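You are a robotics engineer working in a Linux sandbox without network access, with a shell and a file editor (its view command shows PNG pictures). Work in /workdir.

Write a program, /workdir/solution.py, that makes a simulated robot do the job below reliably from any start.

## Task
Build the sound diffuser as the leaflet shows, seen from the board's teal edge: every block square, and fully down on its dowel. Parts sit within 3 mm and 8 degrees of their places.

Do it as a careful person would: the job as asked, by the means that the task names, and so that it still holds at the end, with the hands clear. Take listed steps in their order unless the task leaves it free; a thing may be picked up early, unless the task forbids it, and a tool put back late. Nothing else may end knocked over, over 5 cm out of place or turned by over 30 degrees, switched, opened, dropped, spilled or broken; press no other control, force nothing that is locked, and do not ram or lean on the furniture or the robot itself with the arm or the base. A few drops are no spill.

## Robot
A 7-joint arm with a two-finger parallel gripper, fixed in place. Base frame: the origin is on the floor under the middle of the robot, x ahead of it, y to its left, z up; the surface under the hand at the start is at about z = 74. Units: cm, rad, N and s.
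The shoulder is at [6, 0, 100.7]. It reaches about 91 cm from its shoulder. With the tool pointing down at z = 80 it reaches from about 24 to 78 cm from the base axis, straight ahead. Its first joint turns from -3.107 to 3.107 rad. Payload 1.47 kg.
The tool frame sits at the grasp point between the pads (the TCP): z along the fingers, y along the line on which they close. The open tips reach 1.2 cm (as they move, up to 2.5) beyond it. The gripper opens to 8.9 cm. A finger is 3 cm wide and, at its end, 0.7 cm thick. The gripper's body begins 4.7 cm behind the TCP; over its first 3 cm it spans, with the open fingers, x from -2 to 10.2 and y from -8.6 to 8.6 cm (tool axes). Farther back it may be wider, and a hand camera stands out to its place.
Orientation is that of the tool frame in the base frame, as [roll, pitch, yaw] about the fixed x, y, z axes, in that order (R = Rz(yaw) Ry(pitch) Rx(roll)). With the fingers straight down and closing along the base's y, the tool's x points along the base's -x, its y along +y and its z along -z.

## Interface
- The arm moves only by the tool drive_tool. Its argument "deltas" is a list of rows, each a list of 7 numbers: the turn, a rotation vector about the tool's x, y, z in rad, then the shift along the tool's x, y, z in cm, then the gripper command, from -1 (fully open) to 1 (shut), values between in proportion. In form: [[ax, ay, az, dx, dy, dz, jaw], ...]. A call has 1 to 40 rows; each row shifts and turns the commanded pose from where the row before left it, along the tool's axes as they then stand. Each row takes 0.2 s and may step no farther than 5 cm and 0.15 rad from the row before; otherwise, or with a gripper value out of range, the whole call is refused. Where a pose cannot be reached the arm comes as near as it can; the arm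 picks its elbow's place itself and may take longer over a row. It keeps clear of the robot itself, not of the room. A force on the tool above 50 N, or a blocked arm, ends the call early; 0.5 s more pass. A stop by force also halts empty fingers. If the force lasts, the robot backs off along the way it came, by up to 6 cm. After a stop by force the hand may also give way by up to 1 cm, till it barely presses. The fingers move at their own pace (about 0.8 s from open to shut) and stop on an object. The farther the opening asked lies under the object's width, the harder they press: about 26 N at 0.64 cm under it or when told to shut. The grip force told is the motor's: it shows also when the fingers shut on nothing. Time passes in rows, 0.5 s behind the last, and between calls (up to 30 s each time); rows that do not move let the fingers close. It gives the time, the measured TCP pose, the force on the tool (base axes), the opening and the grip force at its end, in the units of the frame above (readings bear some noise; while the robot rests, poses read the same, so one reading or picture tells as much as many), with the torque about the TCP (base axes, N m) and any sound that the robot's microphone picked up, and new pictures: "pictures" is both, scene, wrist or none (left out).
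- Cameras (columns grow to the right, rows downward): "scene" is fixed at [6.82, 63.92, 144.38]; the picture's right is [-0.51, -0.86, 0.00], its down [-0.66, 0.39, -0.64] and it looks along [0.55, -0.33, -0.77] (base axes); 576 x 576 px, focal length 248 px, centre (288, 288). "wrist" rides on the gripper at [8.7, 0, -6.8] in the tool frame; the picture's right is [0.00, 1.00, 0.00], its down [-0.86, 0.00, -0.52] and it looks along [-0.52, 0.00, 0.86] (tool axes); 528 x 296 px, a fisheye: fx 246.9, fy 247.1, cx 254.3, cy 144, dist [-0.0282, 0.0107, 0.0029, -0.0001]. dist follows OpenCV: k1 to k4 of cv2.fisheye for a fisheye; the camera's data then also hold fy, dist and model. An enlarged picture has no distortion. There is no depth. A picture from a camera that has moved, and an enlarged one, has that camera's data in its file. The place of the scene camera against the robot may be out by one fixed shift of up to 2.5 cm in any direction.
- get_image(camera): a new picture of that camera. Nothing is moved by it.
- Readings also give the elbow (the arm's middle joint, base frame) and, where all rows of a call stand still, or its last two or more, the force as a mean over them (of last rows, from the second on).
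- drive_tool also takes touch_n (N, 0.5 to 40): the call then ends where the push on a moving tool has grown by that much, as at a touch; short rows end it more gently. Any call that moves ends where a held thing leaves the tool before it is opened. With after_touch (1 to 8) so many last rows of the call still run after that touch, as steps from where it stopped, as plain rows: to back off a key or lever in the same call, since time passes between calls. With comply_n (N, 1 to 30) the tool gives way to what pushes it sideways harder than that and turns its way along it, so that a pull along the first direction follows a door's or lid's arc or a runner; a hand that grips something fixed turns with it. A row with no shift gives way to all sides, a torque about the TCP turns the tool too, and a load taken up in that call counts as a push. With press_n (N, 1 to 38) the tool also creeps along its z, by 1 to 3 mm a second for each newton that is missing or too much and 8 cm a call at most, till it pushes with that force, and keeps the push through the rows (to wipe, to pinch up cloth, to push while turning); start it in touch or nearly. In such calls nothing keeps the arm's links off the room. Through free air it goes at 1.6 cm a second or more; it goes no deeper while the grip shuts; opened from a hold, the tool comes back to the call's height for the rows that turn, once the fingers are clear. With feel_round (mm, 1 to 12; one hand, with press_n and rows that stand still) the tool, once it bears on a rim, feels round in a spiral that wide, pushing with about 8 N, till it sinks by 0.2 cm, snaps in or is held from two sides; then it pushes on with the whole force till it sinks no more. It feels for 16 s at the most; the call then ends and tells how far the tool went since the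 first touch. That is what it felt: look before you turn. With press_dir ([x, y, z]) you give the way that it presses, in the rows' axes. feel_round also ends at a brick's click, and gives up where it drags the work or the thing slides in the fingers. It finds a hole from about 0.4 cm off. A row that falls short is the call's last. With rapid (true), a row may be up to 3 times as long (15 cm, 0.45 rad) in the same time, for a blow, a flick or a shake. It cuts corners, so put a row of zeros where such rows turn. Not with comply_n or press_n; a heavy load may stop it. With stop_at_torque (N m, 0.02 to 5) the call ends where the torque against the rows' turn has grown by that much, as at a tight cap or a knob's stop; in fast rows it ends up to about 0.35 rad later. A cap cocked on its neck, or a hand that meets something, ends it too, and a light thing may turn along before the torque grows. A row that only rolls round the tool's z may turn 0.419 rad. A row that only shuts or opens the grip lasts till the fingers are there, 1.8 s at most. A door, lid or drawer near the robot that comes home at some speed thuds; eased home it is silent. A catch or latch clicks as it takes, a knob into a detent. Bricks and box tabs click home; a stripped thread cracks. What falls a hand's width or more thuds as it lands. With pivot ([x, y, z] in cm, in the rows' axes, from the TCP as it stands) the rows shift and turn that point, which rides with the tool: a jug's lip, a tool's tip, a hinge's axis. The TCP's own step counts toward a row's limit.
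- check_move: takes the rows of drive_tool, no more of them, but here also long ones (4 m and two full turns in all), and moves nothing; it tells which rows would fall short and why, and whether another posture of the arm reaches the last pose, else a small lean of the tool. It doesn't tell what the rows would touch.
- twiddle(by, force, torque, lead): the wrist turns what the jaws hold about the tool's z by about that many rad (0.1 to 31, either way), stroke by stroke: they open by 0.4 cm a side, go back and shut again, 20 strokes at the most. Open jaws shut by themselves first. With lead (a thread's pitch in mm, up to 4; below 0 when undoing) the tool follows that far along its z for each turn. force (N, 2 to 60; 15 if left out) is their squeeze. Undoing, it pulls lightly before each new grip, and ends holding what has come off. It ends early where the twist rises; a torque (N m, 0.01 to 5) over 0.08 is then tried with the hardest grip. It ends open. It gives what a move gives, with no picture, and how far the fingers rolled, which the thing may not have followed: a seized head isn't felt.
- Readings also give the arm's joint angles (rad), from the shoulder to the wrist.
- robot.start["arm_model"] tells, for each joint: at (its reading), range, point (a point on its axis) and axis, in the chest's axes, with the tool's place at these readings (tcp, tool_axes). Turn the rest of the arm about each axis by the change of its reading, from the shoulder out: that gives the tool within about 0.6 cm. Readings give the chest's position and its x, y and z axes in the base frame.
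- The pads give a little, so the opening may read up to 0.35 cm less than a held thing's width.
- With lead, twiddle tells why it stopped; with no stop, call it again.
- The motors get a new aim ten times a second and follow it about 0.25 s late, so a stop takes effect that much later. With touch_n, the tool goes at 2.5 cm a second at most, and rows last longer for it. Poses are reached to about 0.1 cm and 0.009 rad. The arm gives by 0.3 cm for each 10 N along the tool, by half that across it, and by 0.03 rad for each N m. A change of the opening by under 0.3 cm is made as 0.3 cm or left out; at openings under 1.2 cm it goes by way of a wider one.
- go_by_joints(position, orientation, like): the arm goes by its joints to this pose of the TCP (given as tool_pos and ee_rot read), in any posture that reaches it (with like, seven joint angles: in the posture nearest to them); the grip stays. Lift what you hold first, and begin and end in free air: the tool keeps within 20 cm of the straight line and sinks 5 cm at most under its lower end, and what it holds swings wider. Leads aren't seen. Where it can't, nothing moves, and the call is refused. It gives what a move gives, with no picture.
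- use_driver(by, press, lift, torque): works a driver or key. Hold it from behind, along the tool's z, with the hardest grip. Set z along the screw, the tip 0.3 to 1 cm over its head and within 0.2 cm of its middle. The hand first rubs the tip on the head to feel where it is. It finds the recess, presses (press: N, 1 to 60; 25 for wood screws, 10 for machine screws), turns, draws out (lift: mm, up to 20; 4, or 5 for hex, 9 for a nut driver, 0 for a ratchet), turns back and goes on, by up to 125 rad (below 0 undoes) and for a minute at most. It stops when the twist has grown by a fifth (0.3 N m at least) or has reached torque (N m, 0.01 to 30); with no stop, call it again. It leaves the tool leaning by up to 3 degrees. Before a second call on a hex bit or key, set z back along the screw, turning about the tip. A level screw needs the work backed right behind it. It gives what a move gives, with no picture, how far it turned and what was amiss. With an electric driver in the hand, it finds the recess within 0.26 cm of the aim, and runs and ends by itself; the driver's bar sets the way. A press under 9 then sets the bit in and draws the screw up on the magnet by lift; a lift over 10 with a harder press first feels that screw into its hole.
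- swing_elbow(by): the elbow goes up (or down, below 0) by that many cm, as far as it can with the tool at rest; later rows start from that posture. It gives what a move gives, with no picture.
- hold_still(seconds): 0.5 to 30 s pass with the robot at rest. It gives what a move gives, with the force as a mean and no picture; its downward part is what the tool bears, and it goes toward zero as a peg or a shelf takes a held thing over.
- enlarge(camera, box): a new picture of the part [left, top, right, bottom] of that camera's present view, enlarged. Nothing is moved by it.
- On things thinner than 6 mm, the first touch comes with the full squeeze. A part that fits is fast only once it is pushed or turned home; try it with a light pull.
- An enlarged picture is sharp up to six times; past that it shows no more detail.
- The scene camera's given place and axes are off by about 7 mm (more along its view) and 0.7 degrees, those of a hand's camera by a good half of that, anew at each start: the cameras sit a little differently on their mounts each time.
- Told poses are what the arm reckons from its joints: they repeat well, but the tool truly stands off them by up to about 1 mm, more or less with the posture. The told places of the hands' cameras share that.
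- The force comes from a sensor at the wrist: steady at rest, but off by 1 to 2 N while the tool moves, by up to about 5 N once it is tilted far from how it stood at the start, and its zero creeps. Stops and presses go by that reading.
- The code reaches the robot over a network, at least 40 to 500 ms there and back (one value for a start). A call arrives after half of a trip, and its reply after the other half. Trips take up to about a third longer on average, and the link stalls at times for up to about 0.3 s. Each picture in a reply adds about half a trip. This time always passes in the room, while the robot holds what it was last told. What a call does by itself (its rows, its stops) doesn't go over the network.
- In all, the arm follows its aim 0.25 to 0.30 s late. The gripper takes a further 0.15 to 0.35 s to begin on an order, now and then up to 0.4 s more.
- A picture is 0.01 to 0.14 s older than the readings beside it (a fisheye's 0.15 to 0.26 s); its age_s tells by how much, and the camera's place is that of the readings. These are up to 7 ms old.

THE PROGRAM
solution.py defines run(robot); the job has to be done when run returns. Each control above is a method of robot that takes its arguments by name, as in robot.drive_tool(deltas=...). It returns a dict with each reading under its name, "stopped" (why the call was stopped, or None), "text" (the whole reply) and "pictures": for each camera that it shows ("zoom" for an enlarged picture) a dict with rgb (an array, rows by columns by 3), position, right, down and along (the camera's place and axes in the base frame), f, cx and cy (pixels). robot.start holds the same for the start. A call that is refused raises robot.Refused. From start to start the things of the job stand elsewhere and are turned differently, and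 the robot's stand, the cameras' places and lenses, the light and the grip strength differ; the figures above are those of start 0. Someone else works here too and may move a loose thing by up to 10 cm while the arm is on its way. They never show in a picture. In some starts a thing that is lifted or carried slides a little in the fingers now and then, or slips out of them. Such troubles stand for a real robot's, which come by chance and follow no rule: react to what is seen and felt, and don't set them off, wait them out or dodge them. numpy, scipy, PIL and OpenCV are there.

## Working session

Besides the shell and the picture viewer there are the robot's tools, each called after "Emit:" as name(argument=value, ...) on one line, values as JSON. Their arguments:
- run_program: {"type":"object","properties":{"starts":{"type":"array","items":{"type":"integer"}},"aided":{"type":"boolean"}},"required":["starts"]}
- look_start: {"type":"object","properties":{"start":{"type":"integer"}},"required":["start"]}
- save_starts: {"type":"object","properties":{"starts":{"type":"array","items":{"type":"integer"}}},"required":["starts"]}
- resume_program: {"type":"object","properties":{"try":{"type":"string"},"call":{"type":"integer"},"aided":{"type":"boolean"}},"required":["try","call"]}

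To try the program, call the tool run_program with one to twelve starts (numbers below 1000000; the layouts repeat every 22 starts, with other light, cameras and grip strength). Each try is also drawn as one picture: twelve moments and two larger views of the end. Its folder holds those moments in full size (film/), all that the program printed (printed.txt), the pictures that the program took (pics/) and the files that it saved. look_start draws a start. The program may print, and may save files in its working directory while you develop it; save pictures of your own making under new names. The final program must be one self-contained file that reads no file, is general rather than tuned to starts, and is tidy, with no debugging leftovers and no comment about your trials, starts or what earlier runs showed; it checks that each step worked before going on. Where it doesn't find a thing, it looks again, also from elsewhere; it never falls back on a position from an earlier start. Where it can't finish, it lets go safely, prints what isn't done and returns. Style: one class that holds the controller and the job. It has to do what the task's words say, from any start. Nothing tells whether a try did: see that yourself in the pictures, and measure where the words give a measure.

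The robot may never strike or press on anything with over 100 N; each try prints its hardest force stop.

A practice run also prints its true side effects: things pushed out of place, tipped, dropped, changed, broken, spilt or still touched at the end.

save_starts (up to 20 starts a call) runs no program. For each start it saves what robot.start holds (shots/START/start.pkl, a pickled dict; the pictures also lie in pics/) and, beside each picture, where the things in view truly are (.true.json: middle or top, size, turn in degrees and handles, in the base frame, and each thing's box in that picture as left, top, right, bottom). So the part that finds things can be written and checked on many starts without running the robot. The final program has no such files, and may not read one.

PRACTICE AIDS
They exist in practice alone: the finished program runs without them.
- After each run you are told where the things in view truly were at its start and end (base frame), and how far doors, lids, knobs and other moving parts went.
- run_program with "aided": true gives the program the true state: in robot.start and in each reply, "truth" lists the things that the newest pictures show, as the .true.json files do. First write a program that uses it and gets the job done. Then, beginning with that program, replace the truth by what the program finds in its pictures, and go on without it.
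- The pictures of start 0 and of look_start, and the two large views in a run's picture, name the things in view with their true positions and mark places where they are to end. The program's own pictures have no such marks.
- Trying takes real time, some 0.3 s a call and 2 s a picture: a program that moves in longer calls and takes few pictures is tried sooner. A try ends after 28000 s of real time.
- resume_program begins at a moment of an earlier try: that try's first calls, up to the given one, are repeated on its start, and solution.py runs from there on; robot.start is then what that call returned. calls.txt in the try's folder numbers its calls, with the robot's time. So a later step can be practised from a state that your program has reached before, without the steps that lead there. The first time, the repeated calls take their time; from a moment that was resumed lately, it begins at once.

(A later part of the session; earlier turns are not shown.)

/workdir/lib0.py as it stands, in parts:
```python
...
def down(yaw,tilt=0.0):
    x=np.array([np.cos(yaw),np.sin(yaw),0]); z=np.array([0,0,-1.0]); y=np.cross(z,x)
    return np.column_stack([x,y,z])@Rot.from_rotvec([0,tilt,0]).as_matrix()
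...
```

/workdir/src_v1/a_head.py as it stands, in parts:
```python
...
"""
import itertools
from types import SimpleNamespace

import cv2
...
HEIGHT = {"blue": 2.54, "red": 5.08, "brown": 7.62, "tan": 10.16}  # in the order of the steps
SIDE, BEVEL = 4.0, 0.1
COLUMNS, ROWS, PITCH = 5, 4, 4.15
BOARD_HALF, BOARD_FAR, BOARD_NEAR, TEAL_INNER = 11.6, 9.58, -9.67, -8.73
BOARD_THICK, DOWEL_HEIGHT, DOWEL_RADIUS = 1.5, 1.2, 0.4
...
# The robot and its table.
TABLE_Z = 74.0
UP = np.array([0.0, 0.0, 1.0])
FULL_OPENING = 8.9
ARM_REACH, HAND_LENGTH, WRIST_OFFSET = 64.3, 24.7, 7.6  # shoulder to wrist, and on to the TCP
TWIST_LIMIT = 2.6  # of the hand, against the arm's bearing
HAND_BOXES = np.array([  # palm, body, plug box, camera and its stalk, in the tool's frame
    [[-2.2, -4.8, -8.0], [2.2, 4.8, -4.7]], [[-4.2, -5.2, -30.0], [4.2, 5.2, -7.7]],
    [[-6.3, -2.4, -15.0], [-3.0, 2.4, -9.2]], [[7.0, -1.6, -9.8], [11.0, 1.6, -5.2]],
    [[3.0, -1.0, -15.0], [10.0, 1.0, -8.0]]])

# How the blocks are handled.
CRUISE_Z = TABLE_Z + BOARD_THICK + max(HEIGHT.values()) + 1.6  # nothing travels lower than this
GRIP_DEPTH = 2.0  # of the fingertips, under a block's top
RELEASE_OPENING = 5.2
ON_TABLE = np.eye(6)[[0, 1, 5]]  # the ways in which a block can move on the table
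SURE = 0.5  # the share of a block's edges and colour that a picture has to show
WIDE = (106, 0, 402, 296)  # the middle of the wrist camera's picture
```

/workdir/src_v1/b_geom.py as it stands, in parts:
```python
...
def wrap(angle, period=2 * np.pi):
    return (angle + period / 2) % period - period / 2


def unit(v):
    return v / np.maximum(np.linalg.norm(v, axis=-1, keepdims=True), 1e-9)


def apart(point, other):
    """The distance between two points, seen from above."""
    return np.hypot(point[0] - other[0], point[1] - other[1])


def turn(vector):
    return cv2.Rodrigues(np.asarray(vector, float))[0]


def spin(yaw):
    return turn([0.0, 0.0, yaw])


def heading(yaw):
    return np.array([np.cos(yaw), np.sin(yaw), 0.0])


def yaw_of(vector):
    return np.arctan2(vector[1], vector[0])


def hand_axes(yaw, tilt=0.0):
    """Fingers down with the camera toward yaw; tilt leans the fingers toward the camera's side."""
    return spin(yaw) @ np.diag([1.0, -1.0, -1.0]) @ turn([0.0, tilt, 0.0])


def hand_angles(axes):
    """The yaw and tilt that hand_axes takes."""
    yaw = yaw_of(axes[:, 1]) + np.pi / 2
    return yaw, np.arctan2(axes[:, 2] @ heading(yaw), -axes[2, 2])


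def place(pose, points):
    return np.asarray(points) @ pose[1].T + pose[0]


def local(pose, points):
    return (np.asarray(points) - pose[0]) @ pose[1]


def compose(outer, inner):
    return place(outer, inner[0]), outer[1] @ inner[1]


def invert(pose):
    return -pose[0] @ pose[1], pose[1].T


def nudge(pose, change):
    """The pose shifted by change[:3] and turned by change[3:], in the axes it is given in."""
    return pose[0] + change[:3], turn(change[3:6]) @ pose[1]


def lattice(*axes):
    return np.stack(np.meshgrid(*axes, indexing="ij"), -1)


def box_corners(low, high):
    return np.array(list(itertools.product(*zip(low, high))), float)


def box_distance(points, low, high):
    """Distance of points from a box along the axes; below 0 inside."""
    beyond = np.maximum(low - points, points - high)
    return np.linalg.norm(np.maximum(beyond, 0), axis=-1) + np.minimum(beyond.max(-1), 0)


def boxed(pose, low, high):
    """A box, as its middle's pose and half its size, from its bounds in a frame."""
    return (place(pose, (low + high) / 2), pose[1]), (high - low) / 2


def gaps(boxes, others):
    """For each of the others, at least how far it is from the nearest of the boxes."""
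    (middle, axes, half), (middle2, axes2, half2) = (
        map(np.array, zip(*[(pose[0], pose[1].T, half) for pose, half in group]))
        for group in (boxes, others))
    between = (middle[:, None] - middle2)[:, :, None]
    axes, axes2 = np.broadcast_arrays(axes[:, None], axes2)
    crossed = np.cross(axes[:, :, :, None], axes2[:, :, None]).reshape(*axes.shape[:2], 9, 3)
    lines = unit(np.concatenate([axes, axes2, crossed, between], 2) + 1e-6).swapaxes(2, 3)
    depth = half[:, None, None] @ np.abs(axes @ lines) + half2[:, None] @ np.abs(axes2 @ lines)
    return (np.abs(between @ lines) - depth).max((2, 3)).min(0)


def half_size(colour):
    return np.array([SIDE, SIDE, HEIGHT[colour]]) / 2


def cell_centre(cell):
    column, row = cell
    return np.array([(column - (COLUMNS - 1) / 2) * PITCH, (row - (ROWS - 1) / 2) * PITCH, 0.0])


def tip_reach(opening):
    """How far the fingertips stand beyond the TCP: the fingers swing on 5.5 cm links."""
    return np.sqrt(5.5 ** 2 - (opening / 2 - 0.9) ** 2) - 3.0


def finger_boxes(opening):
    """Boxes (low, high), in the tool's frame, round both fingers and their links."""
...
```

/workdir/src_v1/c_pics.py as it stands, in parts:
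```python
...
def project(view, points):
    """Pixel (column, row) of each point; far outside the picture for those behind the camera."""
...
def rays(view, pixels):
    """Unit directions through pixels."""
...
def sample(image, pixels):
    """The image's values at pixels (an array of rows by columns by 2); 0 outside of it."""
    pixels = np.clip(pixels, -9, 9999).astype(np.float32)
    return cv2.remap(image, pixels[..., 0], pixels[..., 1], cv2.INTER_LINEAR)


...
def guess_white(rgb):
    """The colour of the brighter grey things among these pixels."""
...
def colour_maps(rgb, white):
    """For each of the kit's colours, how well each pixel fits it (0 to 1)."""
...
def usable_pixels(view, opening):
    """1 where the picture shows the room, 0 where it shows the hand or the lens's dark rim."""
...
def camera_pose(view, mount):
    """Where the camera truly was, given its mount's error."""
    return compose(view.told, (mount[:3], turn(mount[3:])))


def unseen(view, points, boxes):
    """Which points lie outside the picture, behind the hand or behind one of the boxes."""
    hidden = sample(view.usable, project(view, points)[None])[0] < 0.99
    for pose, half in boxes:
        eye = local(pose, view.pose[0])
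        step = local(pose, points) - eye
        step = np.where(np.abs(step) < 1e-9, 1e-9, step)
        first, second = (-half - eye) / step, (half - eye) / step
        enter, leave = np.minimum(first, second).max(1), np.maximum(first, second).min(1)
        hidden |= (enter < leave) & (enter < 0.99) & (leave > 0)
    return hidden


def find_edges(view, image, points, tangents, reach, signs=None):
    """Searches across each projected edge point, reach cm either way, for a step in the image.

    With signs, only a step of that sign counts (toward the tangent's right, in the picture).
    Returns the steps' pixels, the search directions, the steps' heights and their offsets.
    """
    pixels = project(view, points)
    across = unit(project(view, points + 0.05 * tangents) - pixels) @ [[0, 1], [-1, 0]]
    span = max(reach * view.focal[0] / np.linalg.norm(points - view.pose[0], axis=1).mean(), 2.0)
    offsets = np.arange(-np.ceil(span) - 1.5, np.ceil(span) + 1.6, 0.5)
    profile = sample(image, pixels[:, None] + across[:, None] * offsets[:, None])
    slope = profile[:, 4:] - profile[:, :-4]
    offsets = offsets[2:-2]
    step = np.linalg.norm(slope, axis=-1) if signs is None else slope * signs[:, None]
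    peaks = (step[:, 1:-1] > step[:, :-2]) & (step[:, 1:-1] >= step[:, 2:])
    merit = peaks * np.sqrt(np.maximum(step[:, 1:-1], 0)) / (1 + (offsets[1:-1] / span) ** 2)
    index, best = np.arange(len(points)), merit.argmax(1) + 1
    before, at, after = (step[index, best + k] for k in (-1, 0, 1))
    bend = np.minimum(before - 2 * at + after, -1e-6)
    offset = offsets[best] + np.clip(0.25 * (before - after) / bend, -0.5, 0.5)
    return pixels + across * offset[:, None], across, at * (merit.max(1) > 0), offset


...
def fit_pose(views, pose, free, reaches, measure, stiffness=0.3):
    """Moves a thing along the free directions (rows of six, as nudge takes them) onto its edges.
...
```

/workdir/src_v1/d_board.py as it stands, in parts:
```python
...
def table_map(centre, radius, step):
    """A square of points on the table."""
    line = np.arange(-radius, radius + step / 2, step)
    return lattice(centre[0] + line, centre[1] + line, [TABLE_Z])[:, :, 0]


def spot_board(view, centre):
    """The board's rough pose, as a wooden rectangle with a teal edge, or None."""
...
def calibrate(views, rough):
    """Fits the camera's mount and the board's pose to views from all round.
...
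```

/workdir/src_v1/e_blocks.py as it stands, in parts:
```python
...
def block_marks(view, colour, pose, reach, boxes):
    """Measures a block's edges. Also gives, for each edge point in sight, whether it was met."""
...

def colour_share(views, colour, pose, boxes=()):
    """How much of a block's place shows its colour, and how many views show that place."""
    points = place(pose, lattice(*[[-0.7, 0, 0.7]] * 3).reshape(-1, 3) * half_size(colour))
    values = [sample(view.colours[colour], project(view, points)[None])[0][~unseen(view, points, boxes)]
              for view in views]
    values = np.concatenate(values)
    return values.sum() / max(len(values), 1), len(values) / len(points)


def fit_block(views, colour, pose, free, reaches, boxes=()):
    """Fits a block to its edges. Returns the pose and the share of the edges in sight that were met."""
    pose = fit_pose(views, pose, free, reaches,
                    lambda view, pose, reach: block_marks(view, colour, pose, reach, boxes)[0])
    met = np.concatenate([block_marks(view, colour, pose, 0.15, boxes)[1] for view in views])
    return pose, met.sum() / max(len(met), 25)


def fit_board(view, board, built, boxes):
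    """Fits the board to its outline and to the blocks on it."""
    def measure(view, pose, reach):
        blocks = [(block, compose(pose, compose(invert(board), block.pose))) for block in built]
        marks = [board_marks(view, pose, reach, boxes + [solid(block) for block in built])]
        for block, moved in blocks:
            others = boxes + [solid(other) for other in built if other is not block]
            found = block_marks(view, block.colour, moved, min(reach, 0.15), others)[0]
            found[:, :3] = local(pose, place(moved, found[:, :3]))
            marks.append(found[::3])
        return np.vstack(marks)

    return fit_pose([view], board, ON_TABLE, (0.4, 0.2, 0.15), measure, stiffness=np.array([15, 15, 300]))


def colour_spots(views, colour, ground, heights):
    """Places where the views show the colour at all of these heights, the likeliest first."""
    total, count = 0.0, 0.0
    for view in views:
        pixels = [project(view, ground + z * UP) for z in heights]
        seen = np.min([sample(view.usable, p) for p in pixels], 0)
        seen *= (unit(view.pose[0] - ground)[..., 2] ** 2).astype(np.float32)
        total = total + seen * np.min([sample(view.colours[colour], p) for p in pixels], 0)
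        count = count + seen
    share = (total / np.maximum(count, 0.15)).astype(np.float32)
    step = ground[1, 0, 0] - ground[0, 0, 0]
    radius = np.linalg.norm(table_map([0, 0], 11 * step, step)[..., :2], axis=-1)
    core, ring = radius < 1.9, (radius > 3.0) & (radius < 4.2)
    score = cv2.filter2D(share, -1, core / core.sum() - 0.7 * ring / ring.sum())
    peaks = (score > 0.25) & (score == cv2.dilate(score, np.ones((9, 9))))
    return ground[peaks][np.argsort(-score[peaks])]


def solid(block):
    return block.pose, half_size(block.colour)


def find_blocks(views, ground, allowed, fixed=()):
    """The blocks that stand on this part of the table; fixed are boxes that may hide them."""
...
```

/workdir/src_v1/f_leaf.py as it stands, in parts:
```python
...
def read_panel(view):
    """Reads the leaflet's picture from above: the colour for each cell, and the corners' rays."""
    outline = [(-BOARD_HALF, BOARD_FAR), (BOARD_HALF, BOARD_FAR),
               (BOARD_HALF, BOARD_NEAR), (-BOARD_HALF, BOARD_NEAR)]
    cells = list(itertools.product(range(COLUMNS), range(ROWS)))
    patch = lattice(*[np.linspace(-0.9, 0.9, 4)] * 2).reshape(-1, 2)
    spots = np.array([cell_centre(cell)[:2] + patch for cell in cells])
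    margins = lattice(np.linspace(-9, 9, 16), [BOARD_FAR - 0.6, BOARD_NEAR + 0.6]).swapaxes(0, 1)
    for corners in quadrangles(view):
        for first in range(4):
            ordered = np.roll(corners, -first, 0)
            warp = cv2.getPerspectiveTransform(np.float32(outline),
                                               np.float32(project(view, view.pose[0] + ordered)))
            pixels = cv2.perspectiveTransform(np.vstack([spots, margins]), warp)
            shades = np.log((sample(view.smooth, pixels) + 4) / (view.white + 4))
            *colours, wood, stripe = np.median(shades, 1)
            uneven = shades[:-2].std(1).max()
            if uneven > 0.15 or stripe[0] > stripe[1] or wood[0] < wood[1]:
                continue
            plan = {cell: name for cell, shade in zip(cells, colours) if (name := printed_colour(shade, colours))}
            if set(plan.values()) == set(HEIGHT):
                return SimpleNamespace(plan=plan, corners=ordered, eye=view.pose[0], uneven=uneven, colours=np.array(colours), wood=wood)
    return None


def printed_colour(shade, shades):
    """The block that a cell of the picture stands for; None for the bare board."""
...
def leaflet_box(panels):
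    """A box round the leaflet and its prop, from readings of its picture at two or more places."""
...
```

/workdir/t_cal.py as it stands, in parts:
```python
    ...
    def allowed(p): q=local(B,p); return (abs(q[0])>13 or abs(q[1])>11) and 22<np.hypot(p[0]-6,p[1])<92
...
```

```bash
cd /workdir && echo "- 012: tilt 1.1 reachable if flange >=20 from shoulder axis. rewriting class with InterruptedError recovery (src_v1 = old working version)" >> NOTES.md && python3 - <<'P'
import re
def sub(f,a,b):
    s=open(f).read(); assert a in s,(f,a); open(f,'w').write(s.replace(a,b))
# ---- head
s=open('src/a_head.py').read()
s=s[:s.index('# How the blocks are handled.')].rstrip('\n')+'''

# How the blocks are handled.
CRUISE_Z = TABLE_Z + BOARD_THICK + max(HEIGHT.values()) + 1.6  # the empty hand travels above this
CARRY_GAP = 2.0  # a load is carried this far above the things on its way
RELEASE_OPENING = 5.2
LEAST_TILT, MOST_TILT = -0.52, 1.05  # of the hand near the table: a quarter turn apart

# How they are looked for.
ANYHOW = np.eye(6)  # the ways in which a thing can move: along x, y, z and round them
ON_TABLE, ON_DOWEL = ANYHOW[[0, 1, 5]], ANYHOW[[0, 1, 2, 5]]
SURE = 0.5  # the share of a block's edges and colour that the pictures have to show
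WIDE = (106, 0, 402, 296)  # the middle of the wrist camera's picture
'''
s=s.replace("TWIST_LIMIT = 2.6","LEAST_REACH = 20.0  # nearer to the shoulder's axis, the wrist would meet the stand\nTWIST_LIMIT = 2.6")
s=s.replace("TABLE_Z = 74.0\n","TABLE_Z = 74.0\nTABLE = (np.array([0.0, 0.0, TABLE_Z - 5]), np.eye(3)), np.array([200.0, 200.0, 5.0])\n")
s=s.replace("import itertools\n","import itertools\nfrom collections import Counter\n")
open('src/a_head.py','w').write(s)
# ---- geometry
s=open('src/b_geom.py').read()
a=s.index('def box_distance'); b=s.index('def boxed')
s=s[:a]+s[b:]
s=s.replace('def gaps(boxes','''def heights(boxes):
    """The lowest and the highest point of the boxes."""
    ends = [pose[0][2] + sign * np.abs(pose[1][2]) @ half for pose, half in boxes for sign in (-1, 1)]
    return min(ends), max(ends)


def entry(eye, steps, boxes):
    """How many of each of these steps lead from the eye into the nearest box; 999 if none do."""
    nearest = np.full(steps.shape[:-1], 999.0)
    for pose, half in boxes:
        start, step = local(pose, eye), steps @ pose[1] + 1e-9
        first, second = (-half - start) / step, (half - start) / step
        enter, leave = np.minimum(first, second).max(-1), np.maximum(first, second).min(-1)
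        nearest = np.where((enter < leave) & (leave > 0), np.minimum(enter, nearest), nearest)
    return nearest


def gaps(boxes''')
s=s.replace('def cell_centre','''def solid(block):
    return block.pose, half_size(block.colour)


def cell_centre''')
s=s.rstrip('\n')+'''


def gripper_boxes(pose, opening):
    return [boxed(pose, low, high) for low, high in [*HAND_BOXES, *finger_boxes(opening)]]
'''
open('src/b_geom.py','w').write(s)
# ---- pictures
s=open('src/c_pics.py').read()
a=s.index('    for pose, half in boxes:\n        eye = local(pose, view.pose[0])'); b=s.index('def find_edges')
s=s[:a]+'    return hidden | (entry(view.pose[0], points - view.pose[0], boxes) < 0.99)\n\n\n'+s[b:]
open('src/c_pics.py','w').write(s)
# ---- blocks
s=open('src/e_blocks.py').read()
a=s.index('def colour_share'); b=s.index('def fit_board')
s=s[:a]+'''def fit_block(views, colour, pose, free, reaches, boxes=()):
    """Fits a block to its edges, and scores how much of these and of its colour is in the views."""
    pose = fit_pose(views, pose, free, reaches,
                    lambda view, pose, reach: block_marks(view, colour, pose, reach, boxes)[0])
    met = np.concatenate([block_marks(view, colour, pose, 0.15, boxes)[1] for view in views])
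    points = place(pose, lattice(*[[-0.7, 0, 0.7]] * 3).reshape(-1, 3) * half_size(colour))
    shown = np.concatenate([sample(view.colours[colour], project(view, points)[None])[0]
                            [~unseen(view, points, boxes)] for view in views])
    score = met.sum() / max(len(met), 25) * np.sqrt(shown.sum() / max(len(shown), 1))
    return SimpleNamespace(colour=colour, pose=pose, free=free, score=score,
                           known=abs(pose[1][2, 2]) > 0.9)  # whether its z is taken to be its top


'''+s[b:]
a=s.index('def colour_spots')
s=s[:a]+'''def best_views(views, point, count):
    """The views that show a point best: from near, from above and not past the hand."""
    def merit(view):
        in_sight = ~unseen(view, point + box_corners([-2, -2, -1], [2, 2, 1]), ())
        line = view.pose[0] - point
        return in_sight.mean() ** 2 * view.focal[0] * line[2] / (line @ line)

    return sorted(views, key=merit, reverse=True)[:count]


def colour_spots(views, colour, ground, levels):
    """Places where the views show the colour at all these heights, with scores; the best first."""
    total, count = 0.0, 0.0
    for view in views:
        pixels = [project(view, ground + z * UP) for z in levels]
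        seen = np.min([sample(view.usable, p) for p in pixels], 0)
        seen *= (unit(view.pose[0] - ground)[..., 2] ** 2).astype(np.float32)
        total = total + seen * np.min([sample(view.colours[colour], p) for p in pixels], 0)
        count = count + seen
    share = (total / np.maximum(count, 0.15)).astype(np.float32)
    step = ground[1, 0, 0] - ground[0, 0, 0]
    radius = np.linalg.norm(table_map([0, 0], 11 * step, step)[..., :2], axis=-1)
    core, ring = radius < 1.9, (radius > 3.0) & (radius < 4.2)
    score = cv2.filter2D(share, -1, core / core.sum() - 0.7 * ring / ring.sum())
    peaks = (score > 0.2) & (score == cv2.dilate(score, np.ones((9, 9))))
    return sorted(zip(score[peaks], ground[peaks] + np.mean(levels) * UP), key=lambda pair: -pair[0])


def standing_blocks(views, ground, allowed, fixed):
    """The blocks that stand on this part of the table; fixed are boxes that may hide them."""
    found, near = [], []
    for colour, height in HEIGHT.items():
        for _, spot in colour_spots(views, colour, ground, (0.3, height / 2, height - 0.3))[:12]:
            if allowed(spot):
                near.append(best_views(views, spot, 3))
                tries = [fit_block(near[-1], colour, (spot, spin(yaw)), ON_TABLE, (0.8, 0.5), fixed)
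                         for yaw in np.radians([0, 22, 45, 67])]
                found.append(max(tries, key=lambda block: block.score))
    for _ in range(2):
        for index, block in enumerate(found):
            boxes = fixed + [solid(other) for other in found
                             if other.score > SURE and 4 < apart(other.pose[0], block.pose[0]) < 20]
            found[index] = fit_block(near[index], block.colour, block.pose, ON_TABLE, (0.3, 0.2), boxes)
    kept = []
    for block in sorted(found, key=lambda block: -block.score):
        if block.score > SURE and all(apart(block.pose[0], other.pose[0]) > 3.6 for other in kept):
            kept.append(block)
    return kept


def with_evidence(view, colour, alike, others):
    """The view, with what its pixels say of a further block of this colour.

    alike are the boxes of known things that show the colour, others those that don't.
    """
    sight = rays(view, lattice(*map(np.arange, view.usable.shape))[..., ::-1])
    depths = np.float32([entry(view.pose[0], sight, boxes) for boxes in (alike, others)])
    shown = view.colours[colour]
    new = shown * cv2.erode(np.float32(depths[0] >= depths[1]), np.ones((5, 5)))
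    return SimpleNamespace(**{**vars(view), "colours": {colour: new}}, whole=view, depth=depths.min(0),
                           evidence=view.usable * (0.85 * (new + shown) - 0.7))


def stray_spots(views, colour, ground, allowed):
    """The likeliest places of a block that stands or lies anyhow, from views with evidence."""
    spots = [pair for z in np.arange(2, 15, 2) for pair in colour_spots(views, colour, ground, [z])]
    kept = []
    for _, spot in sorted(spots, key=lambda pair: -pair[0]):
        if allowed(spot) and all(np.linalg.norm(spot - other) > 6.5 for other in kept):
            kept.append(spot)
    return kept[:6]


def silhouette_votes(views, half, middles, axes):
    """For each of many poses of a block, the evidence within its silhouettes."""
    face = lattice(*[np.linspace(-0.85, 0.85, 5)] * 2, [1.0]).reshape(-1, 3)
    faces = np.vstack([sign * np.roll(face, k + 1, 1) for sign in (1, -1) for k in range(3)])
    points, votes = middles[:, None] + (faces * half) @ axes.swapaxes(1, 2), 0.0
    for view in views:
        line, pixels = view.pose[0] - middles, project(view, points)
        areas = np.einsum("ni,nij->nj", line, axes) / half / (line ** 2).sum(1)[:, None] ** 1.5
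        in_front = np.linalg.norm(points - view.pose[0], axis=-1) < sample(view.depth, pixels) + 0.5
        said = (sample(view.evidence, pixels) * in_front).reshape(len(points), 6, -1).mean(2)
        votes = votes + (said * np.maximum(np.hstack([areas, -areas]), 0)).sum(1)
    return votes


def match_silhouette(views, half, pose, free):
    """Searches widely round a pose, then ever more closely round the best poses found."""
    random = np.random.default_rng(0)
    middles, axes = pose[0][None], pose[1][None]
    for spread in (2.5, 1.2, 0.9, 0.7, 0.5, 0.4, 0.3, 0.2, 0.15):
        parents = random.integers(len(middles), size=500)
        change = random.normal(0, spread, (500, 6)) * free.sum(0)
        middles = middles[parents] + change[:, :3]
        axes = Rotation.from_rotvec(change[:, 3:] * 0.3 * max(spread, 1) ** 2).as_matrix() @ axes[parents]
        middles[:, 2] = np.maximum(middles[:, 2], TABLE_Z + np.abs(axes[:, 2]) @ half)
        best = np.argsort(-silhouette_votes(views, half, middles, axes))[:25]
        middles, axes = middles[best], axes[best]
    return middles[0], axes[0]


def fit_stray(views, colour, spot, boxes):
    """Fits a block near a spot, from views with evidence: standing, lying or in any other pose."""
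    half, tries = half_size(colour), []
    for z, tilt, free in ((TABLE_Z + half[2], 0, ON_TABLE), (TABLE_Z + half[0], np.pi / 2, ON_TABLE),
                          (spot[2], 0, ANYHOW)):
        pose = match_silhouette(views, half, (np.array([*spot[:2], z]), turn([0, tilt, 0])), free)
        pose = overturned(pose) if pose[1][2, 2] < 0 else pose
        tries.append(fit_block([view.whole for view in views], colour, pose, free,
                               (0.6, 0.4, 0.25, 0.15), boxes))
    return max(tries, key=lambda block: block.score + 0.1 * (block.free is ON_TABLE))


def overturned(pose):
    """The pose of a block that fills the same room with its ends exchanged."""
    return pose[0], pose[1] * [1, -1, -1]


def hole_end(view, block, boxes):
    """Which way along its z the block has its hole (1 or -1); 0 if the view shows neither end."""
    eye = local(block.pose, view.pose[0])
    end = np.sign(eye[2])
    middle = end * half_size(block.colour) * UP
    angles = np.linspace(0, 2 * np.pi, 24, endpoint=False)
    rings = np.array([0.15, 0.3, 0.9, 1.2])[:, None, None] * np.array([heading(a) for a in angles])
    points = place(block.pose, middle + rings)
    if unit(eye - middle)[2] * end < 0.22 or unseen(view, points.reshape(-1, 3), boxes).any():
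        return 0
    light = np.log(sample(view.smooth, project(view, points)).sum(-1) + 12)
    return end if np.median(light[2:]) - np.percentile(light[:2], 30) > 0.25 else -end
'''
open('src/e_blocks.py','w').write(s)
s=open('src/f_leaf.py').read()
s=s.replace(", uneven=uneven, colours=np.array(colours), wood=wood)",")")
s=s.replace('''            plan = {cell: name for cell, shade in zip(cells, colours) if (name := printed_colour(shade, colours))}
''','''            names = [printed_colour(shade, colours) for shade in colours]
            plan = {cell: name for cell, name in zip(cells, names) if name}
''')
open('src/f_leaf.py','w').write(s)
P
cat > src/k_class.py <<'E'
# ---------------------------------------------------------------- the controller and the job

class Diffuser:
    """Builds the diffuser.

    A step that goes amiss raises InterruptedError, after which everything is looked at anew.
    RuntimeError means that the job can't be finished.
    """

    def __init__(self, robot):
        self.robot = robot
        self.plan = {}  # the colour that belongs on each cell
        self.built = {}  # the block that stands on each cell
        self.loose = []  # the other blocks whose places are known
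        self.load = None  # the block in the hand, with its pose in the tool's frame
        self.board = self.leaflet = None
        self.bare = None  # the outline of the part of the table that holds only the kit
        self.surveys = 0
        self.reading = self.pose = None
        self.note(robot.start)
        self.opening = FULL_OPENING
        self.shoulder = np.add(robot.start["chest position"], robot.start["arm_model"]["point"][1])
        picture = robot.start["pictures"]["wrist"]
        self.camera = local(self.pose, picture["position"])
        self.sight = picture["along"] @ self.pose[1]
        self.mount = np.zeros(6)  # the error in the wrist camera's given pose
        self.white = None

    # ------------------------------------------------------------ the arm's reach

    def polar(self, pose):
        """Radius and bearing from the shoulder, height, twist against the bearing, and tilt."""
        offset = pose[0] - self.shoulder
        yaw, tilt = hand_angles(pose[1])
        return np.array([np.hypot(*offset[:2]), yaw_of(offset), pose[0][2],
                         wrap(yaw - yaw_of(offset)), tilt])

    def posed(self, radius, bearing, z, twist=0.0, tilt=0.0):
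        position = self.shoulder + radius * heading(bearing)
        return np.array([*position[:2], z]), hand_axes(bearing + twist, tilt)

    def wrist(self, pose):
        """Where the forearm ends."""
        flange = pose[0] - HAND_LENGTH * pose[1][:, 2]
        inward = ((self.shoulder - flange) * [1, 1, 0]) @ pose[1]
        return flange + WRIST_OFFSET * (pose[1] @ unit(inward * [1, 1, 0]))

    def overreach(self, pose):
        return np.linalg.norm(self.wrist(pose) - self.shoulder) - ARM_REACH

    def reachable(self, pose):
        return (self.overreach(pose) < 0.1 and abs(self.polar(pose)[3]) < TWIST_LIMIT
                and apart(pose[0] - HAND_LENGTH * pose[1][:, 2], self.shoulder) > LEAST_REACH)

    def drawn_in(self, pose):
        """The pose, drawn toward the shoulder as far as the arm's reach asks."""
        for _ in range(3):
            inward = unit((self.shoulder - pose[0]) * [1, 1, 0])
            pose = pose[0] + inward * max(self.overreach(pose), 0), pose[1]
        return pose

    # ------------------------------------------------------------ clearance

    def hand_boxes(self, pose, opening, load=None):
        wrist = self.wrist(pose)
        along = unit(self.shoulder - wrist)
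        across = unit(np.cross(UP, along))
        forearm = wrist, np.column_stack([along, across, np.cross(along, across)])
        boxes = [boxed(forearm, np.array([-5.0, -7, -5.5]), np.array([25.0, 7, 5.5]))]
        if load:
            boxes.append((compose(pose, load.pose), half_size(load.colour)))
        return boxes + gripper_boxes(pose, opening)

    def board_boxes(self):
        """The board, the brackets at its corners and the dowels that are still bare."""
        low = np.array([-BOARD_HALF, BOARD_NEAR, -BOARD_THICK])
        high = np.array([BOARD_HALF, BOARD_FAR, 0.0])
        bounds = [(low, high)]
        for corner in box_corners(low, high)[::2]:
            middle = corner - np.sign(corner) * [1.0, 1.0, 0.0]
            bounds.append((middle - [2.6, 2.6, 0.0], middle + [2.6, 2.6, BOARD_THICK]))
        for middle in map(cell_centre, self.plan.keys() - self.built.keys()):
            bounds.append((middle - DOWEL_RADIUS, middle + [DOWEL_RADIUS, DOWEL_RADIUS, DOWEL_HEIGHT]))
        return [boxed(self.board, low, high) for low, high in bounds]

    def block_boxes(self, but=None):
        return [solid(block) for block in [*self.loose, *self.built.values()] if block is not but]

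    def fixed_boxes(self):
        return [self.leaflet, *map(solid, self.built.values()), *self.board_boxes()]

    def room(self, poses, opening, load, boxes):
        """How far each of the boxes stays from the hand and its load at these poses."""
        return gaps([box for pose in poses for box in self.hand_boxes(pose, opening, load)], boxes)

    def on_bare_table(self, point):
        return cv2.pointPolygonTest(self.bare, point[:2].tolist(), True) > -2

    # ------------------------------------------------------------ paths

    def column(self, pose, z):
        """Poses from this one up to a height, in the plane of the fingers and within reach."""
        across, rise = pose[1][:, 1], max(z - pose[0][2], 0)
        up = UP - across * across[2]
        return [self.drawn_in((pose[0] + up * part / up[2], pose[1]))
                for part in np.linspace(0, rise, int(rise / 2) + 2)]

    def way_up(self, pose, load=None):
        """Poses from this one up to where the hand and its load pass over all blocks."""
        top = max(CRUISE_Z, heights([TABLE, *self.block_boxes()])[1] + 1.6)
        return self.column(pose, pose[0][2] + top - heights(self.hand_boxes(pose, SIDE, load))[0])

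    def arc(self, start, end):
        """Poses from one to the other, round the shoulder."""
        start, end = self.polar(start), self.polar(end)
        radius, bearing, z, twist, tilt = end - start
        length = np.linalg.norm([radius, bearing * max(start[0], end[0]), z])
        count = int(max(length / 3.3, np.hypot(bearing + twist, tilt) / 0.13)) + 1
        return [self.drawn_in(self.posed(*between))
                for between in np.linspace(start, end, count + 1)[1:]]

    def way(self, start, goal):
        """Poses from start to goal, swinging inward where the leaflet is in the way."""
        for radius in (None, 60, 54, 48, 42, 36):
            inner = [self.posed(min(radius, own), *rest)
                     for own, *rest in map(self.polar, (start, goal)) if radius]
            stops = [start, *inner, goal]
            path = [pose for pair in zip(stops, stops[1:]) for pose in self.arc(*pair)]
            if self.leaflet is None:
                break
            room = [self.room([pose], self.opening, self.load, [self.leaflet])[0] for pose in path]
            if min(room) >= min(3.0, room[0] - 0.2, room[-1] - 0.2):
                break
        return path[:-1] + [self.drawn_in(goal)]

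    # ------------------------------------------------------------ moving

    def note(self, reading):
        """Takes in the robot's reply, and watches over the load."""
        self.reading = reading
        self.pose = (np.array(reading["tool_pos"], float),
                     Rotation.from_euler("xyz", reading["ee_rot"]).as_matrix())
        if self.load and reading["width"] < min(HEIGHT.values()) - 0.5:
            self.load = None
            raise InterruptedError("a block slipped out of the fingers")
        return reading

    def rest(self):
        self.note(self.robot.hold_still(seconds=0.6))

    def drive(self, poses, step=3.5, **options):
        """Goes through the poses in rows of at most step. False if it was stopped on the way."""
        rows = []
        for before, after in zip([self.pose] + poses, poses):
            shift, axes = compose(invert(before), after)
            swing = Rotation.from_matrix(axes).as_rotvec()
            count = int(max(np.linalg.norm(shift) / step, np.linalg.norm(swing) / 0.14)) + 1
            rows += [np.r_[swing, shift @ turn(swing * k / count)] / count for k in range(count)]
        jaw = float(np.clip(1 - 2 * self.opening / FULL_OPENING, -1, 1))
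        rows = [row.tolist() + [jaw] for row in rows + [np.zeros(6)] * 2]
        for first in range(0, len(rows), 40):
            if self.note(self.robot.drive_tool(deltas=rows[first:first + 40], **options))["stopped"]:
                self.rest()
                return False
        return True

    def move(self, poses, step=3.5, **options):
        """Goes through the poses, where nothing should be in the way."""
        if not self.drive(poses, step, **options):
            raise InterruptedError("the hand met something")

    def lower(self, by, step, force):
        """Goes straight down. False if it touched something."""
        return self.drive([(self.pose[0] - by * UP, self.pose[1])], step, touch_n=force)

    def set_fingers(self, opening):
        self.opening = opening
        self.drive([self.pose])

    def rise(self):
        self.move(self.way_up(self.pose, self.load)[1:], 2.5)

    def travel(self, goal):
        """Goes to a pose above all blocks."""
        self.move([self.way_up(pose, self.load)[-1] for pose in self.way(self.pose, goal)])

    def carry(self, goal):
        """Takes the load to above a pose, no higher than the things on the way ask."""
        if self.missing() or not self.on_bare_table(self.pose[0]):
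            self.rise()
        boxes = [TABLE, *self.board_boxes(), *self.block_boxes()]
        for z in np.arange(max(self.pose[0][2], goal[0][2]), 112, 0.7):
            up = self.column(self.pose, z)
            over = self.way(up[-1], self.column(goal, z)[-1])
            if self.room(up[-1:] + over, self.reading["width"], self.load, boxes).min() > CARRY_GAP:
                break
        self.move(up[1:], 2.0)
        self.move(over, 2.0)

    def unfold(self):
        """Takes up the posture for the whole job: elbow up, with the camera facing outward."""
        bearing = self.polar(self.pose)[1]
        position, axes = self.posed(46, bearing, 108, 0, 0.3)
        angles = Rotation.from_matrix(axes).as_euler("xyz")
        self.note(self.robot.go_by_joints(position=position.tolist(), orientation=angles.tolist(),
                                          like=[float(bearing), -0.3, 0, 2.0, 0, 1.0, 0]))

    def mend_posture(self):
        """Unfolds the arm again if its upper arm or forearm has rolled far round."""
        if np.abs(self.reading["joint angles"])[[2, 4]].max() > 1.5:
            self.travel(self.posed(46, self.polar(self.pose)[1], 108, 0, 0.3))
            self.unfold()

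    # ------------------------------------------------------------ looking

    def look(self, box=None):
        """A view from the wrist camera: all of it, or a part of it enlarged."""
        self.rest()
        if box is None:
            picture = self.robot.get_image(camera="wrist")["pictures"]["wrist"]
        else:
            picture = self.robot.enlarge(camera="wrist", box=list(box))["pictures"]["zoom"]
        axes = np.column_stack([picture["right"], picture["down"], picture["along"]])
        view = SimpleNamespace(
            rgb=picture["rgb"], hand=self.pose, dist=picture.get("dist"),
            told=(place(self.pose, self.camera), Rotation.from_matrix(axes).as_matrix()),
            focal=np.array([picture["f"], picture.get("fy", picture["f"])]),
            centre=np.array([picture["cx"], picture["cy"]]) - 0.5)
        view.pose = camera_pose(view, self.mount)
        view.white = guess_white(view.rgb) if self.white is None else self.white
        view.smooth = cv2.GaussianBlur(view.rgb.astype(np.float32), (0, 0), 0.7)
        view.relief = (2 * np.sqrt((view.smooth + 4) / (view.white + 4))).astype(np.float32)
        view.colours = colour_maps(view.smooth, view.white)
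        view.usable = usable_pixels(view, self.reading["width"])
        return view

    def look_from(self, pose, box=None):
        self.travel(pose)
        return self.look(box)

    def look_round(self, point):
        """Close views of a point from above and from several sides."""
        bearing, views = yaw_of(point - self.shoulder), []
        for twist, tilt in ((0, 0.95), (1.3, 0.1), (0, 0.4), (-1.3, 0.1)):
            axes = hand_axes(bearing + twist, tilt)
            pose = self.drawn_in((point - axes @ (self.camera + 30 * self.sight), axes))
            if self.reachable(pose) and self.room([pose], FULL_OPENING, self.load, [self.leaflet]) > 1.5:
                views.append(self.look_from(pose, WIDE))
        return views

    def find_board(self):
        first = self.polar(self.pose)[1]
        for bearing, radius in itertools.product((first / 2, 0.0, 1.0, -0.8), (46, 54)):
            view = self.look_from(self.posed(radius, bearing, 108, 0, 0.6))
            self.board = spot_board(view, view.pose[0])
            if self.board and self.measure_board():
                return
        raise RuntimeError("the board was not found")

    def measure_board(self):
        """Looks at the board from all round, which also tells how the camera sits on the hand."""
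        radius, bearing, *_ = self.polar(self.board)
        self.white = guess_white(self.look_from(self.posed(radius - 6, bearing, 108, 0, 0.85), WIDE).rgb)
        views = []
        for twist, z, tilt, outward in ((0, 100, 0.5, -3), (2.5, 100, 0, 4), (1.57, 100, 0.4, -2),
                                        (1.57, 91, 0, 1), (0, 91, 0, 0), (-1.57, 91, 0, 1),
                                        (-2.5, 100, 0, 4), (0, 100, 0, 2)):
            position = self.board[0] + outward * heading(bearing + twist)
            pose = np.array([*position[:2], z]), hand_axes(bearing + twist, tilt)
            views.append(self.look_from(pose, WIDE))
        mount, board, error = calibrate(views, self.board)
        if error < 1.0:
            self.mount, self.board = mount, board
        return error < 1.0

    def follow_board(self, view):
        """Corrects the board's pose, as it has some play in its brackets."""
        boxes = [solid(block) for block in self.loose]
        if self.load:
            boxes.append((compose(view.hand, self.load.pose), half_size(self.load.colour) + 0.3))
        self.board = fit_board(view, self.board, list(self.built.values()), boxes)
        for cell, block in self.built.items():
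            block.pose = self.seat(cell)

    def read_leaflet(self):
        """Reads the plan until two places of view agree on it."""
        radius, bearing, *_ = self.polar(self.board)
        panels = []
        for (z, twist), aside in itertools.product(((108, 0.0), (112, -0.4), (112, 0.4), (104, 0.0)),
                                                   (-0.3, -0.55, 0.0, 0.3)):
            pose = self.posed(radius - 6, bearing + aside, z, twist - 0.7 * aside, 0.9)
            panel = read_panel(self.look_from(pose, WIDE))
            if panel:
                panels.append(panel)
                agreeing = [other for other in panels if other.plan == panel.plan]
                if np.linalg.norm(agreeing[0].eye - panel.eye) > 8:
                    self.plan, self.leaflet = panel.plan, leaflet_box(agreeing)
                    return
        raise RuntimeError("the leaflet could not be read")

    # ------------------------------------------------------------ keeping track of the blocks

    def missing(self):
        """The colours of the blocks whose places aren't known."""
        blocks = [*self.loose, *self.built.values(), *([self.load] if self.load else [])]
        lacking = Counter(self.plan.values()) - Counter(block.colour for block in blocks)
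        return list(lacking.elements())

    def could_hold_block(self, point):
        return (18 < apart(point, self.shoulder) < 92
                and gaps([((point, np.eye(3)), np.zeros(3))], [self.leaflet]) > 0)

    def over_board(self, block):
        """Whether a block is in the way of those that belong on the board."""
        extent = np.array([COLUMNS * PITCH / 2, ROWS * PITCH / 2, 20])
        return gaps([solid(block)], [(self.board, extent)])[0] < 0.1

    def survey(self):
        """Looks over the whole table, from other places each time, and finds all loose blocks."""
        self.set_fingers(self.opening if self.load else FULL_OPENING)
        bearing = self.polar(self.board)[1] + 0.22 * np.sin(2.1 * self.surveys)
        self.surveys += 1
        poses = [self.posed(50, bearing + aside, 108, 0, 0.7) for aside in (-0.75, -0.25, 0.25, 0.75)]
        poses += [self.posed(42, bearing + aside, 104, 0, 0.2) for aside in (0.9, 0.3, -0.3, -0.9)]
        views, ground = [self.look_from(pose) for pose in poses], table_map(self.board[0], 66, 0.4)
        if self.bare is None:
            blocks = standing_blocks(views, ground, self.could_hold_block, [self.leaflet])
            self.loose = [block for block in blocks if not self.over_board(block)]
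            corners = place(self.board, box_corners([-BOARD_HALF, BOARD_NEAR, 0], [BOARD_HALF, BOARD_FAR, 0]))
            points = np.float32([*corners, *(block.pose[0] for block in self.loose)])
            self.bare = cv2.convexHull(points[:, :2].copy())
        else:
            self.loose = [block for block in self.loose
                          if self.still_there(block, best_views(views, block.pose[0], 3))]
        for colour in self.missing():
            self.find_stray(views, colour, ground)

    def evidence(self, views, colour):
        blocks = [*self.loose, *self.built.values()]
        alike = [self.leaflet, *(solid(block) for block in blocks if block.colour == colour)]
        others = [solid(block) for block in blocks if block.colour != colour]
        (alike if colour == "tan" else others).append(self.board_boxes()[0])
        return [with_evidence(view, colour, alike, others) for view in views]

    def find_stray(self, views, colour, ground):
        """Looks for a block that may lie anywhere and anyhow, and goes for a close look at it."""
        views, boxes = self.evidence(views, colour), [self.leaflet, *self.block_boxes()]
        guesses = [fit_stray(best_views(views, spot, 4), colour, spot, boxes)
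                   for spot in stray_spots(views, colour, ground, self.could_hold_block)]
        for guess in sorted(guesses, key=lambda guess: -guess.score)[:3]:
            close = self.look_round(guess.pose[0]) if guess.score > SURE / 2 else []
            if close:
                block = fit_stray(self.evidence(close, colour), colour, guess.pose[0], boxes)
                if block.score > SURE and gaps([solid(block)], boxes).min() > -0.8:
                    self.loose.append(block)
                    return

    def still_there(self, block, views):
        """Refines a loose block's pose. False if it has gone."""
        boxes = [self.leaflet, *self.block_boxes(block)]
        found = fit_block(views, block.colour, block.pose, block.free, (0.6, 0.3, 0.15), boxes)
        if found.score > SURE:
            block.pose = found.pose
        return found.score > SURE

    def inspect(self, views, cells):
        """Counts as loose again those of these blocks that are seen to be turned or not down."""
        for cell in cells:
            block = self.built[cell]
            boxes = self.block_boxes(block)
            straight, *turned = [
                fit_block(views, block.colour, self.seat(cell, yaw), ON_DOWEL, (0.5, 0.3, 0.15), boxes)
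                for yaw in (0, 0.35, -0.35, 0.78)]
            found = max([straight, *turned], key=lambda fit: fit.score + 0.1 * (fit is straight))
            offset, axes = compose(invert(block.pose), found.pose)
            askew = abs(wrap(yaw_of(axes[:, 0]), np.pi / 2))
            self.checked = cell, offset, askew, found.score, straight.score
            if found.score > 0.65 and (askew > 0.085 or np.abs(offset).max() > 0.45):
                del self.built[cell]
                self.loose.append(found)

    def measure_load(self, view):
        """Finds how the block sits in the fingers. False if the view doesn't tell."""
        x, y, z = view.hand[1].T
        free = np.array([[*x, 0, 0, 0], [*z, 0, 0, 0], [0, 0, 0, *y]])
        colour, before = self.load.colour, compose(view.hand, self.load.pose)
        for slide in ([0, 0, 0], [0, 0.8, 0], [0, 0, 0.2], [0, 0, -0.2], [0.8, 0, 0], [-0.8, 0, 0]):
            found = fit_block([view], colour, nudge(before, slide @ free), free, (0.6, 0.3, 0.15))
            if found.score > SURE:
                pose, swing = found.pose, (found.pose[1] - before[1]) @ (HEIGHT[colour] * UP)
                if np.linalg.norm(swing) < 0.2:  # too slight to be sure of: only the foot counts
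                    pose = pose[0] - swing / 2, before[1]
                self.load.pose = compose(invert(view.hand), pose)
                return True
        return False

    # ------------------------------------------------------------ choosing a grasp

    def landing(self, load):
        """The best way to set a load down on one of its faces.

        Gives the hand's tilt and height, how far the fingers then are above the table, and how
        often the block has to be taken again, at the least, till it is on its dowel.
        """
        position, axes = load.pose
        options = []
        for axis, sign in itertools.product(range(3), (1, -1)):
            up = sign * axes[:, axis]
            tilt = np.arctan2(up[0], -up[2])
            if abs(up[1]) < 0.5:
                z = TABLE_Z + half_size(load.colour)[axis] - position @ up
                gap = heights(gripper_boxes((z * UP, hand_axes(0, tilt)), SIDE))[0] - TABLE_Z
                awkward = max(LEAST_TILT - tilt - 0.1, tilt - MOST_TILT - 0.1, 0.4 - gap, 0)
                takes = 2 - round(axes[:, 2] @ up) * load.known
                options.append(SimpleNamespace(tilt=tilt, z=z, takes=takes, awkward=awkward))
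        return min(options, key=lambda way: 100 * way.awkward + way.takes + 0.1 * abs(way.tilt))

    def grasps(self, block, skews):
        """The ways to take a block that the arm can reach, each with its cost."""
        (middle, axes), half = block.pose, half_size(block.colour)
        upright = axes[2, 2] > 0.99
        tilts = [0.0, 0.15, 0.3, 0.45, 0.6, 0.75, 0.9] + ([] if upright else [MOST_TILT, LEAST_TILT])
        depths = {2.0: 0} if upright else {2.0: 0, 3.0: -1, 1.2: 3}  # of the tips, with their costs
        offsets = [(0, 0), (0.7, 0), (-0.7, 0)]  # across the block, and along its z
        if not upright:
            offsets += [(1.4, 0), (-1.4, 0), (0, 0.6 * half[2]), (0, -0.6 * half[2])]
        for axis, sign in itertools.product(range(3), (1, -1)):
            across, width = sign * axes[:, axis], 2 * half[axis]
            if abs(across[2]) > 0.72 or width > FULL_OPENING - 1:
                continue
            forward = unit(np.cross(UP, across))
            up = np.cross(across, forward)
            misfits = [skew * UP for skew in skews]  # the closing fingers square the block
            if abs(across[2]) > 0.1 and 0 in skews:
                misfits.append(np.arcsin(across[2]) * forward)
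            for tilt, depth, (aside, along) in itertools.product(tilts, depths, offsets):
                rising, inside = up @ axes + 1e-9, along * UP
                top = place(block.pose, inside) + up * ((half - np.sign(rising) * inside) / abs(rising)).min()
                tip = tip_reach(width) * np.cos(tilt) + 1.5 * abs(np.sin(tilt))
                offset = (tip - depth) * up + (aside - 1.3 * np.sin(tilt)) * forward
                hand = np.column_stack([forward, across, -up]) @ turn([0, tilt, 0])
                load = SimpleNamespace(colour=block.colour, known=block.known,
                                       pose=compose(invert((top + offset, hand)), block.pose))
                landing = self.landing(load)
                takes = 0 if ready(load) else landing.takes
                for misfit in misfits if not landing.awkward else ():
                    pose, angle = (top + turn(misfit) @ offset, turn(misfit) @ hand), np.linalg.norm(misfit)
                    twist = abs(self.polar(pose)[3])
                    if self.reachable(pose) and (twist < 0.7 or LEAST_TILT < tilt < MOST_TILT):
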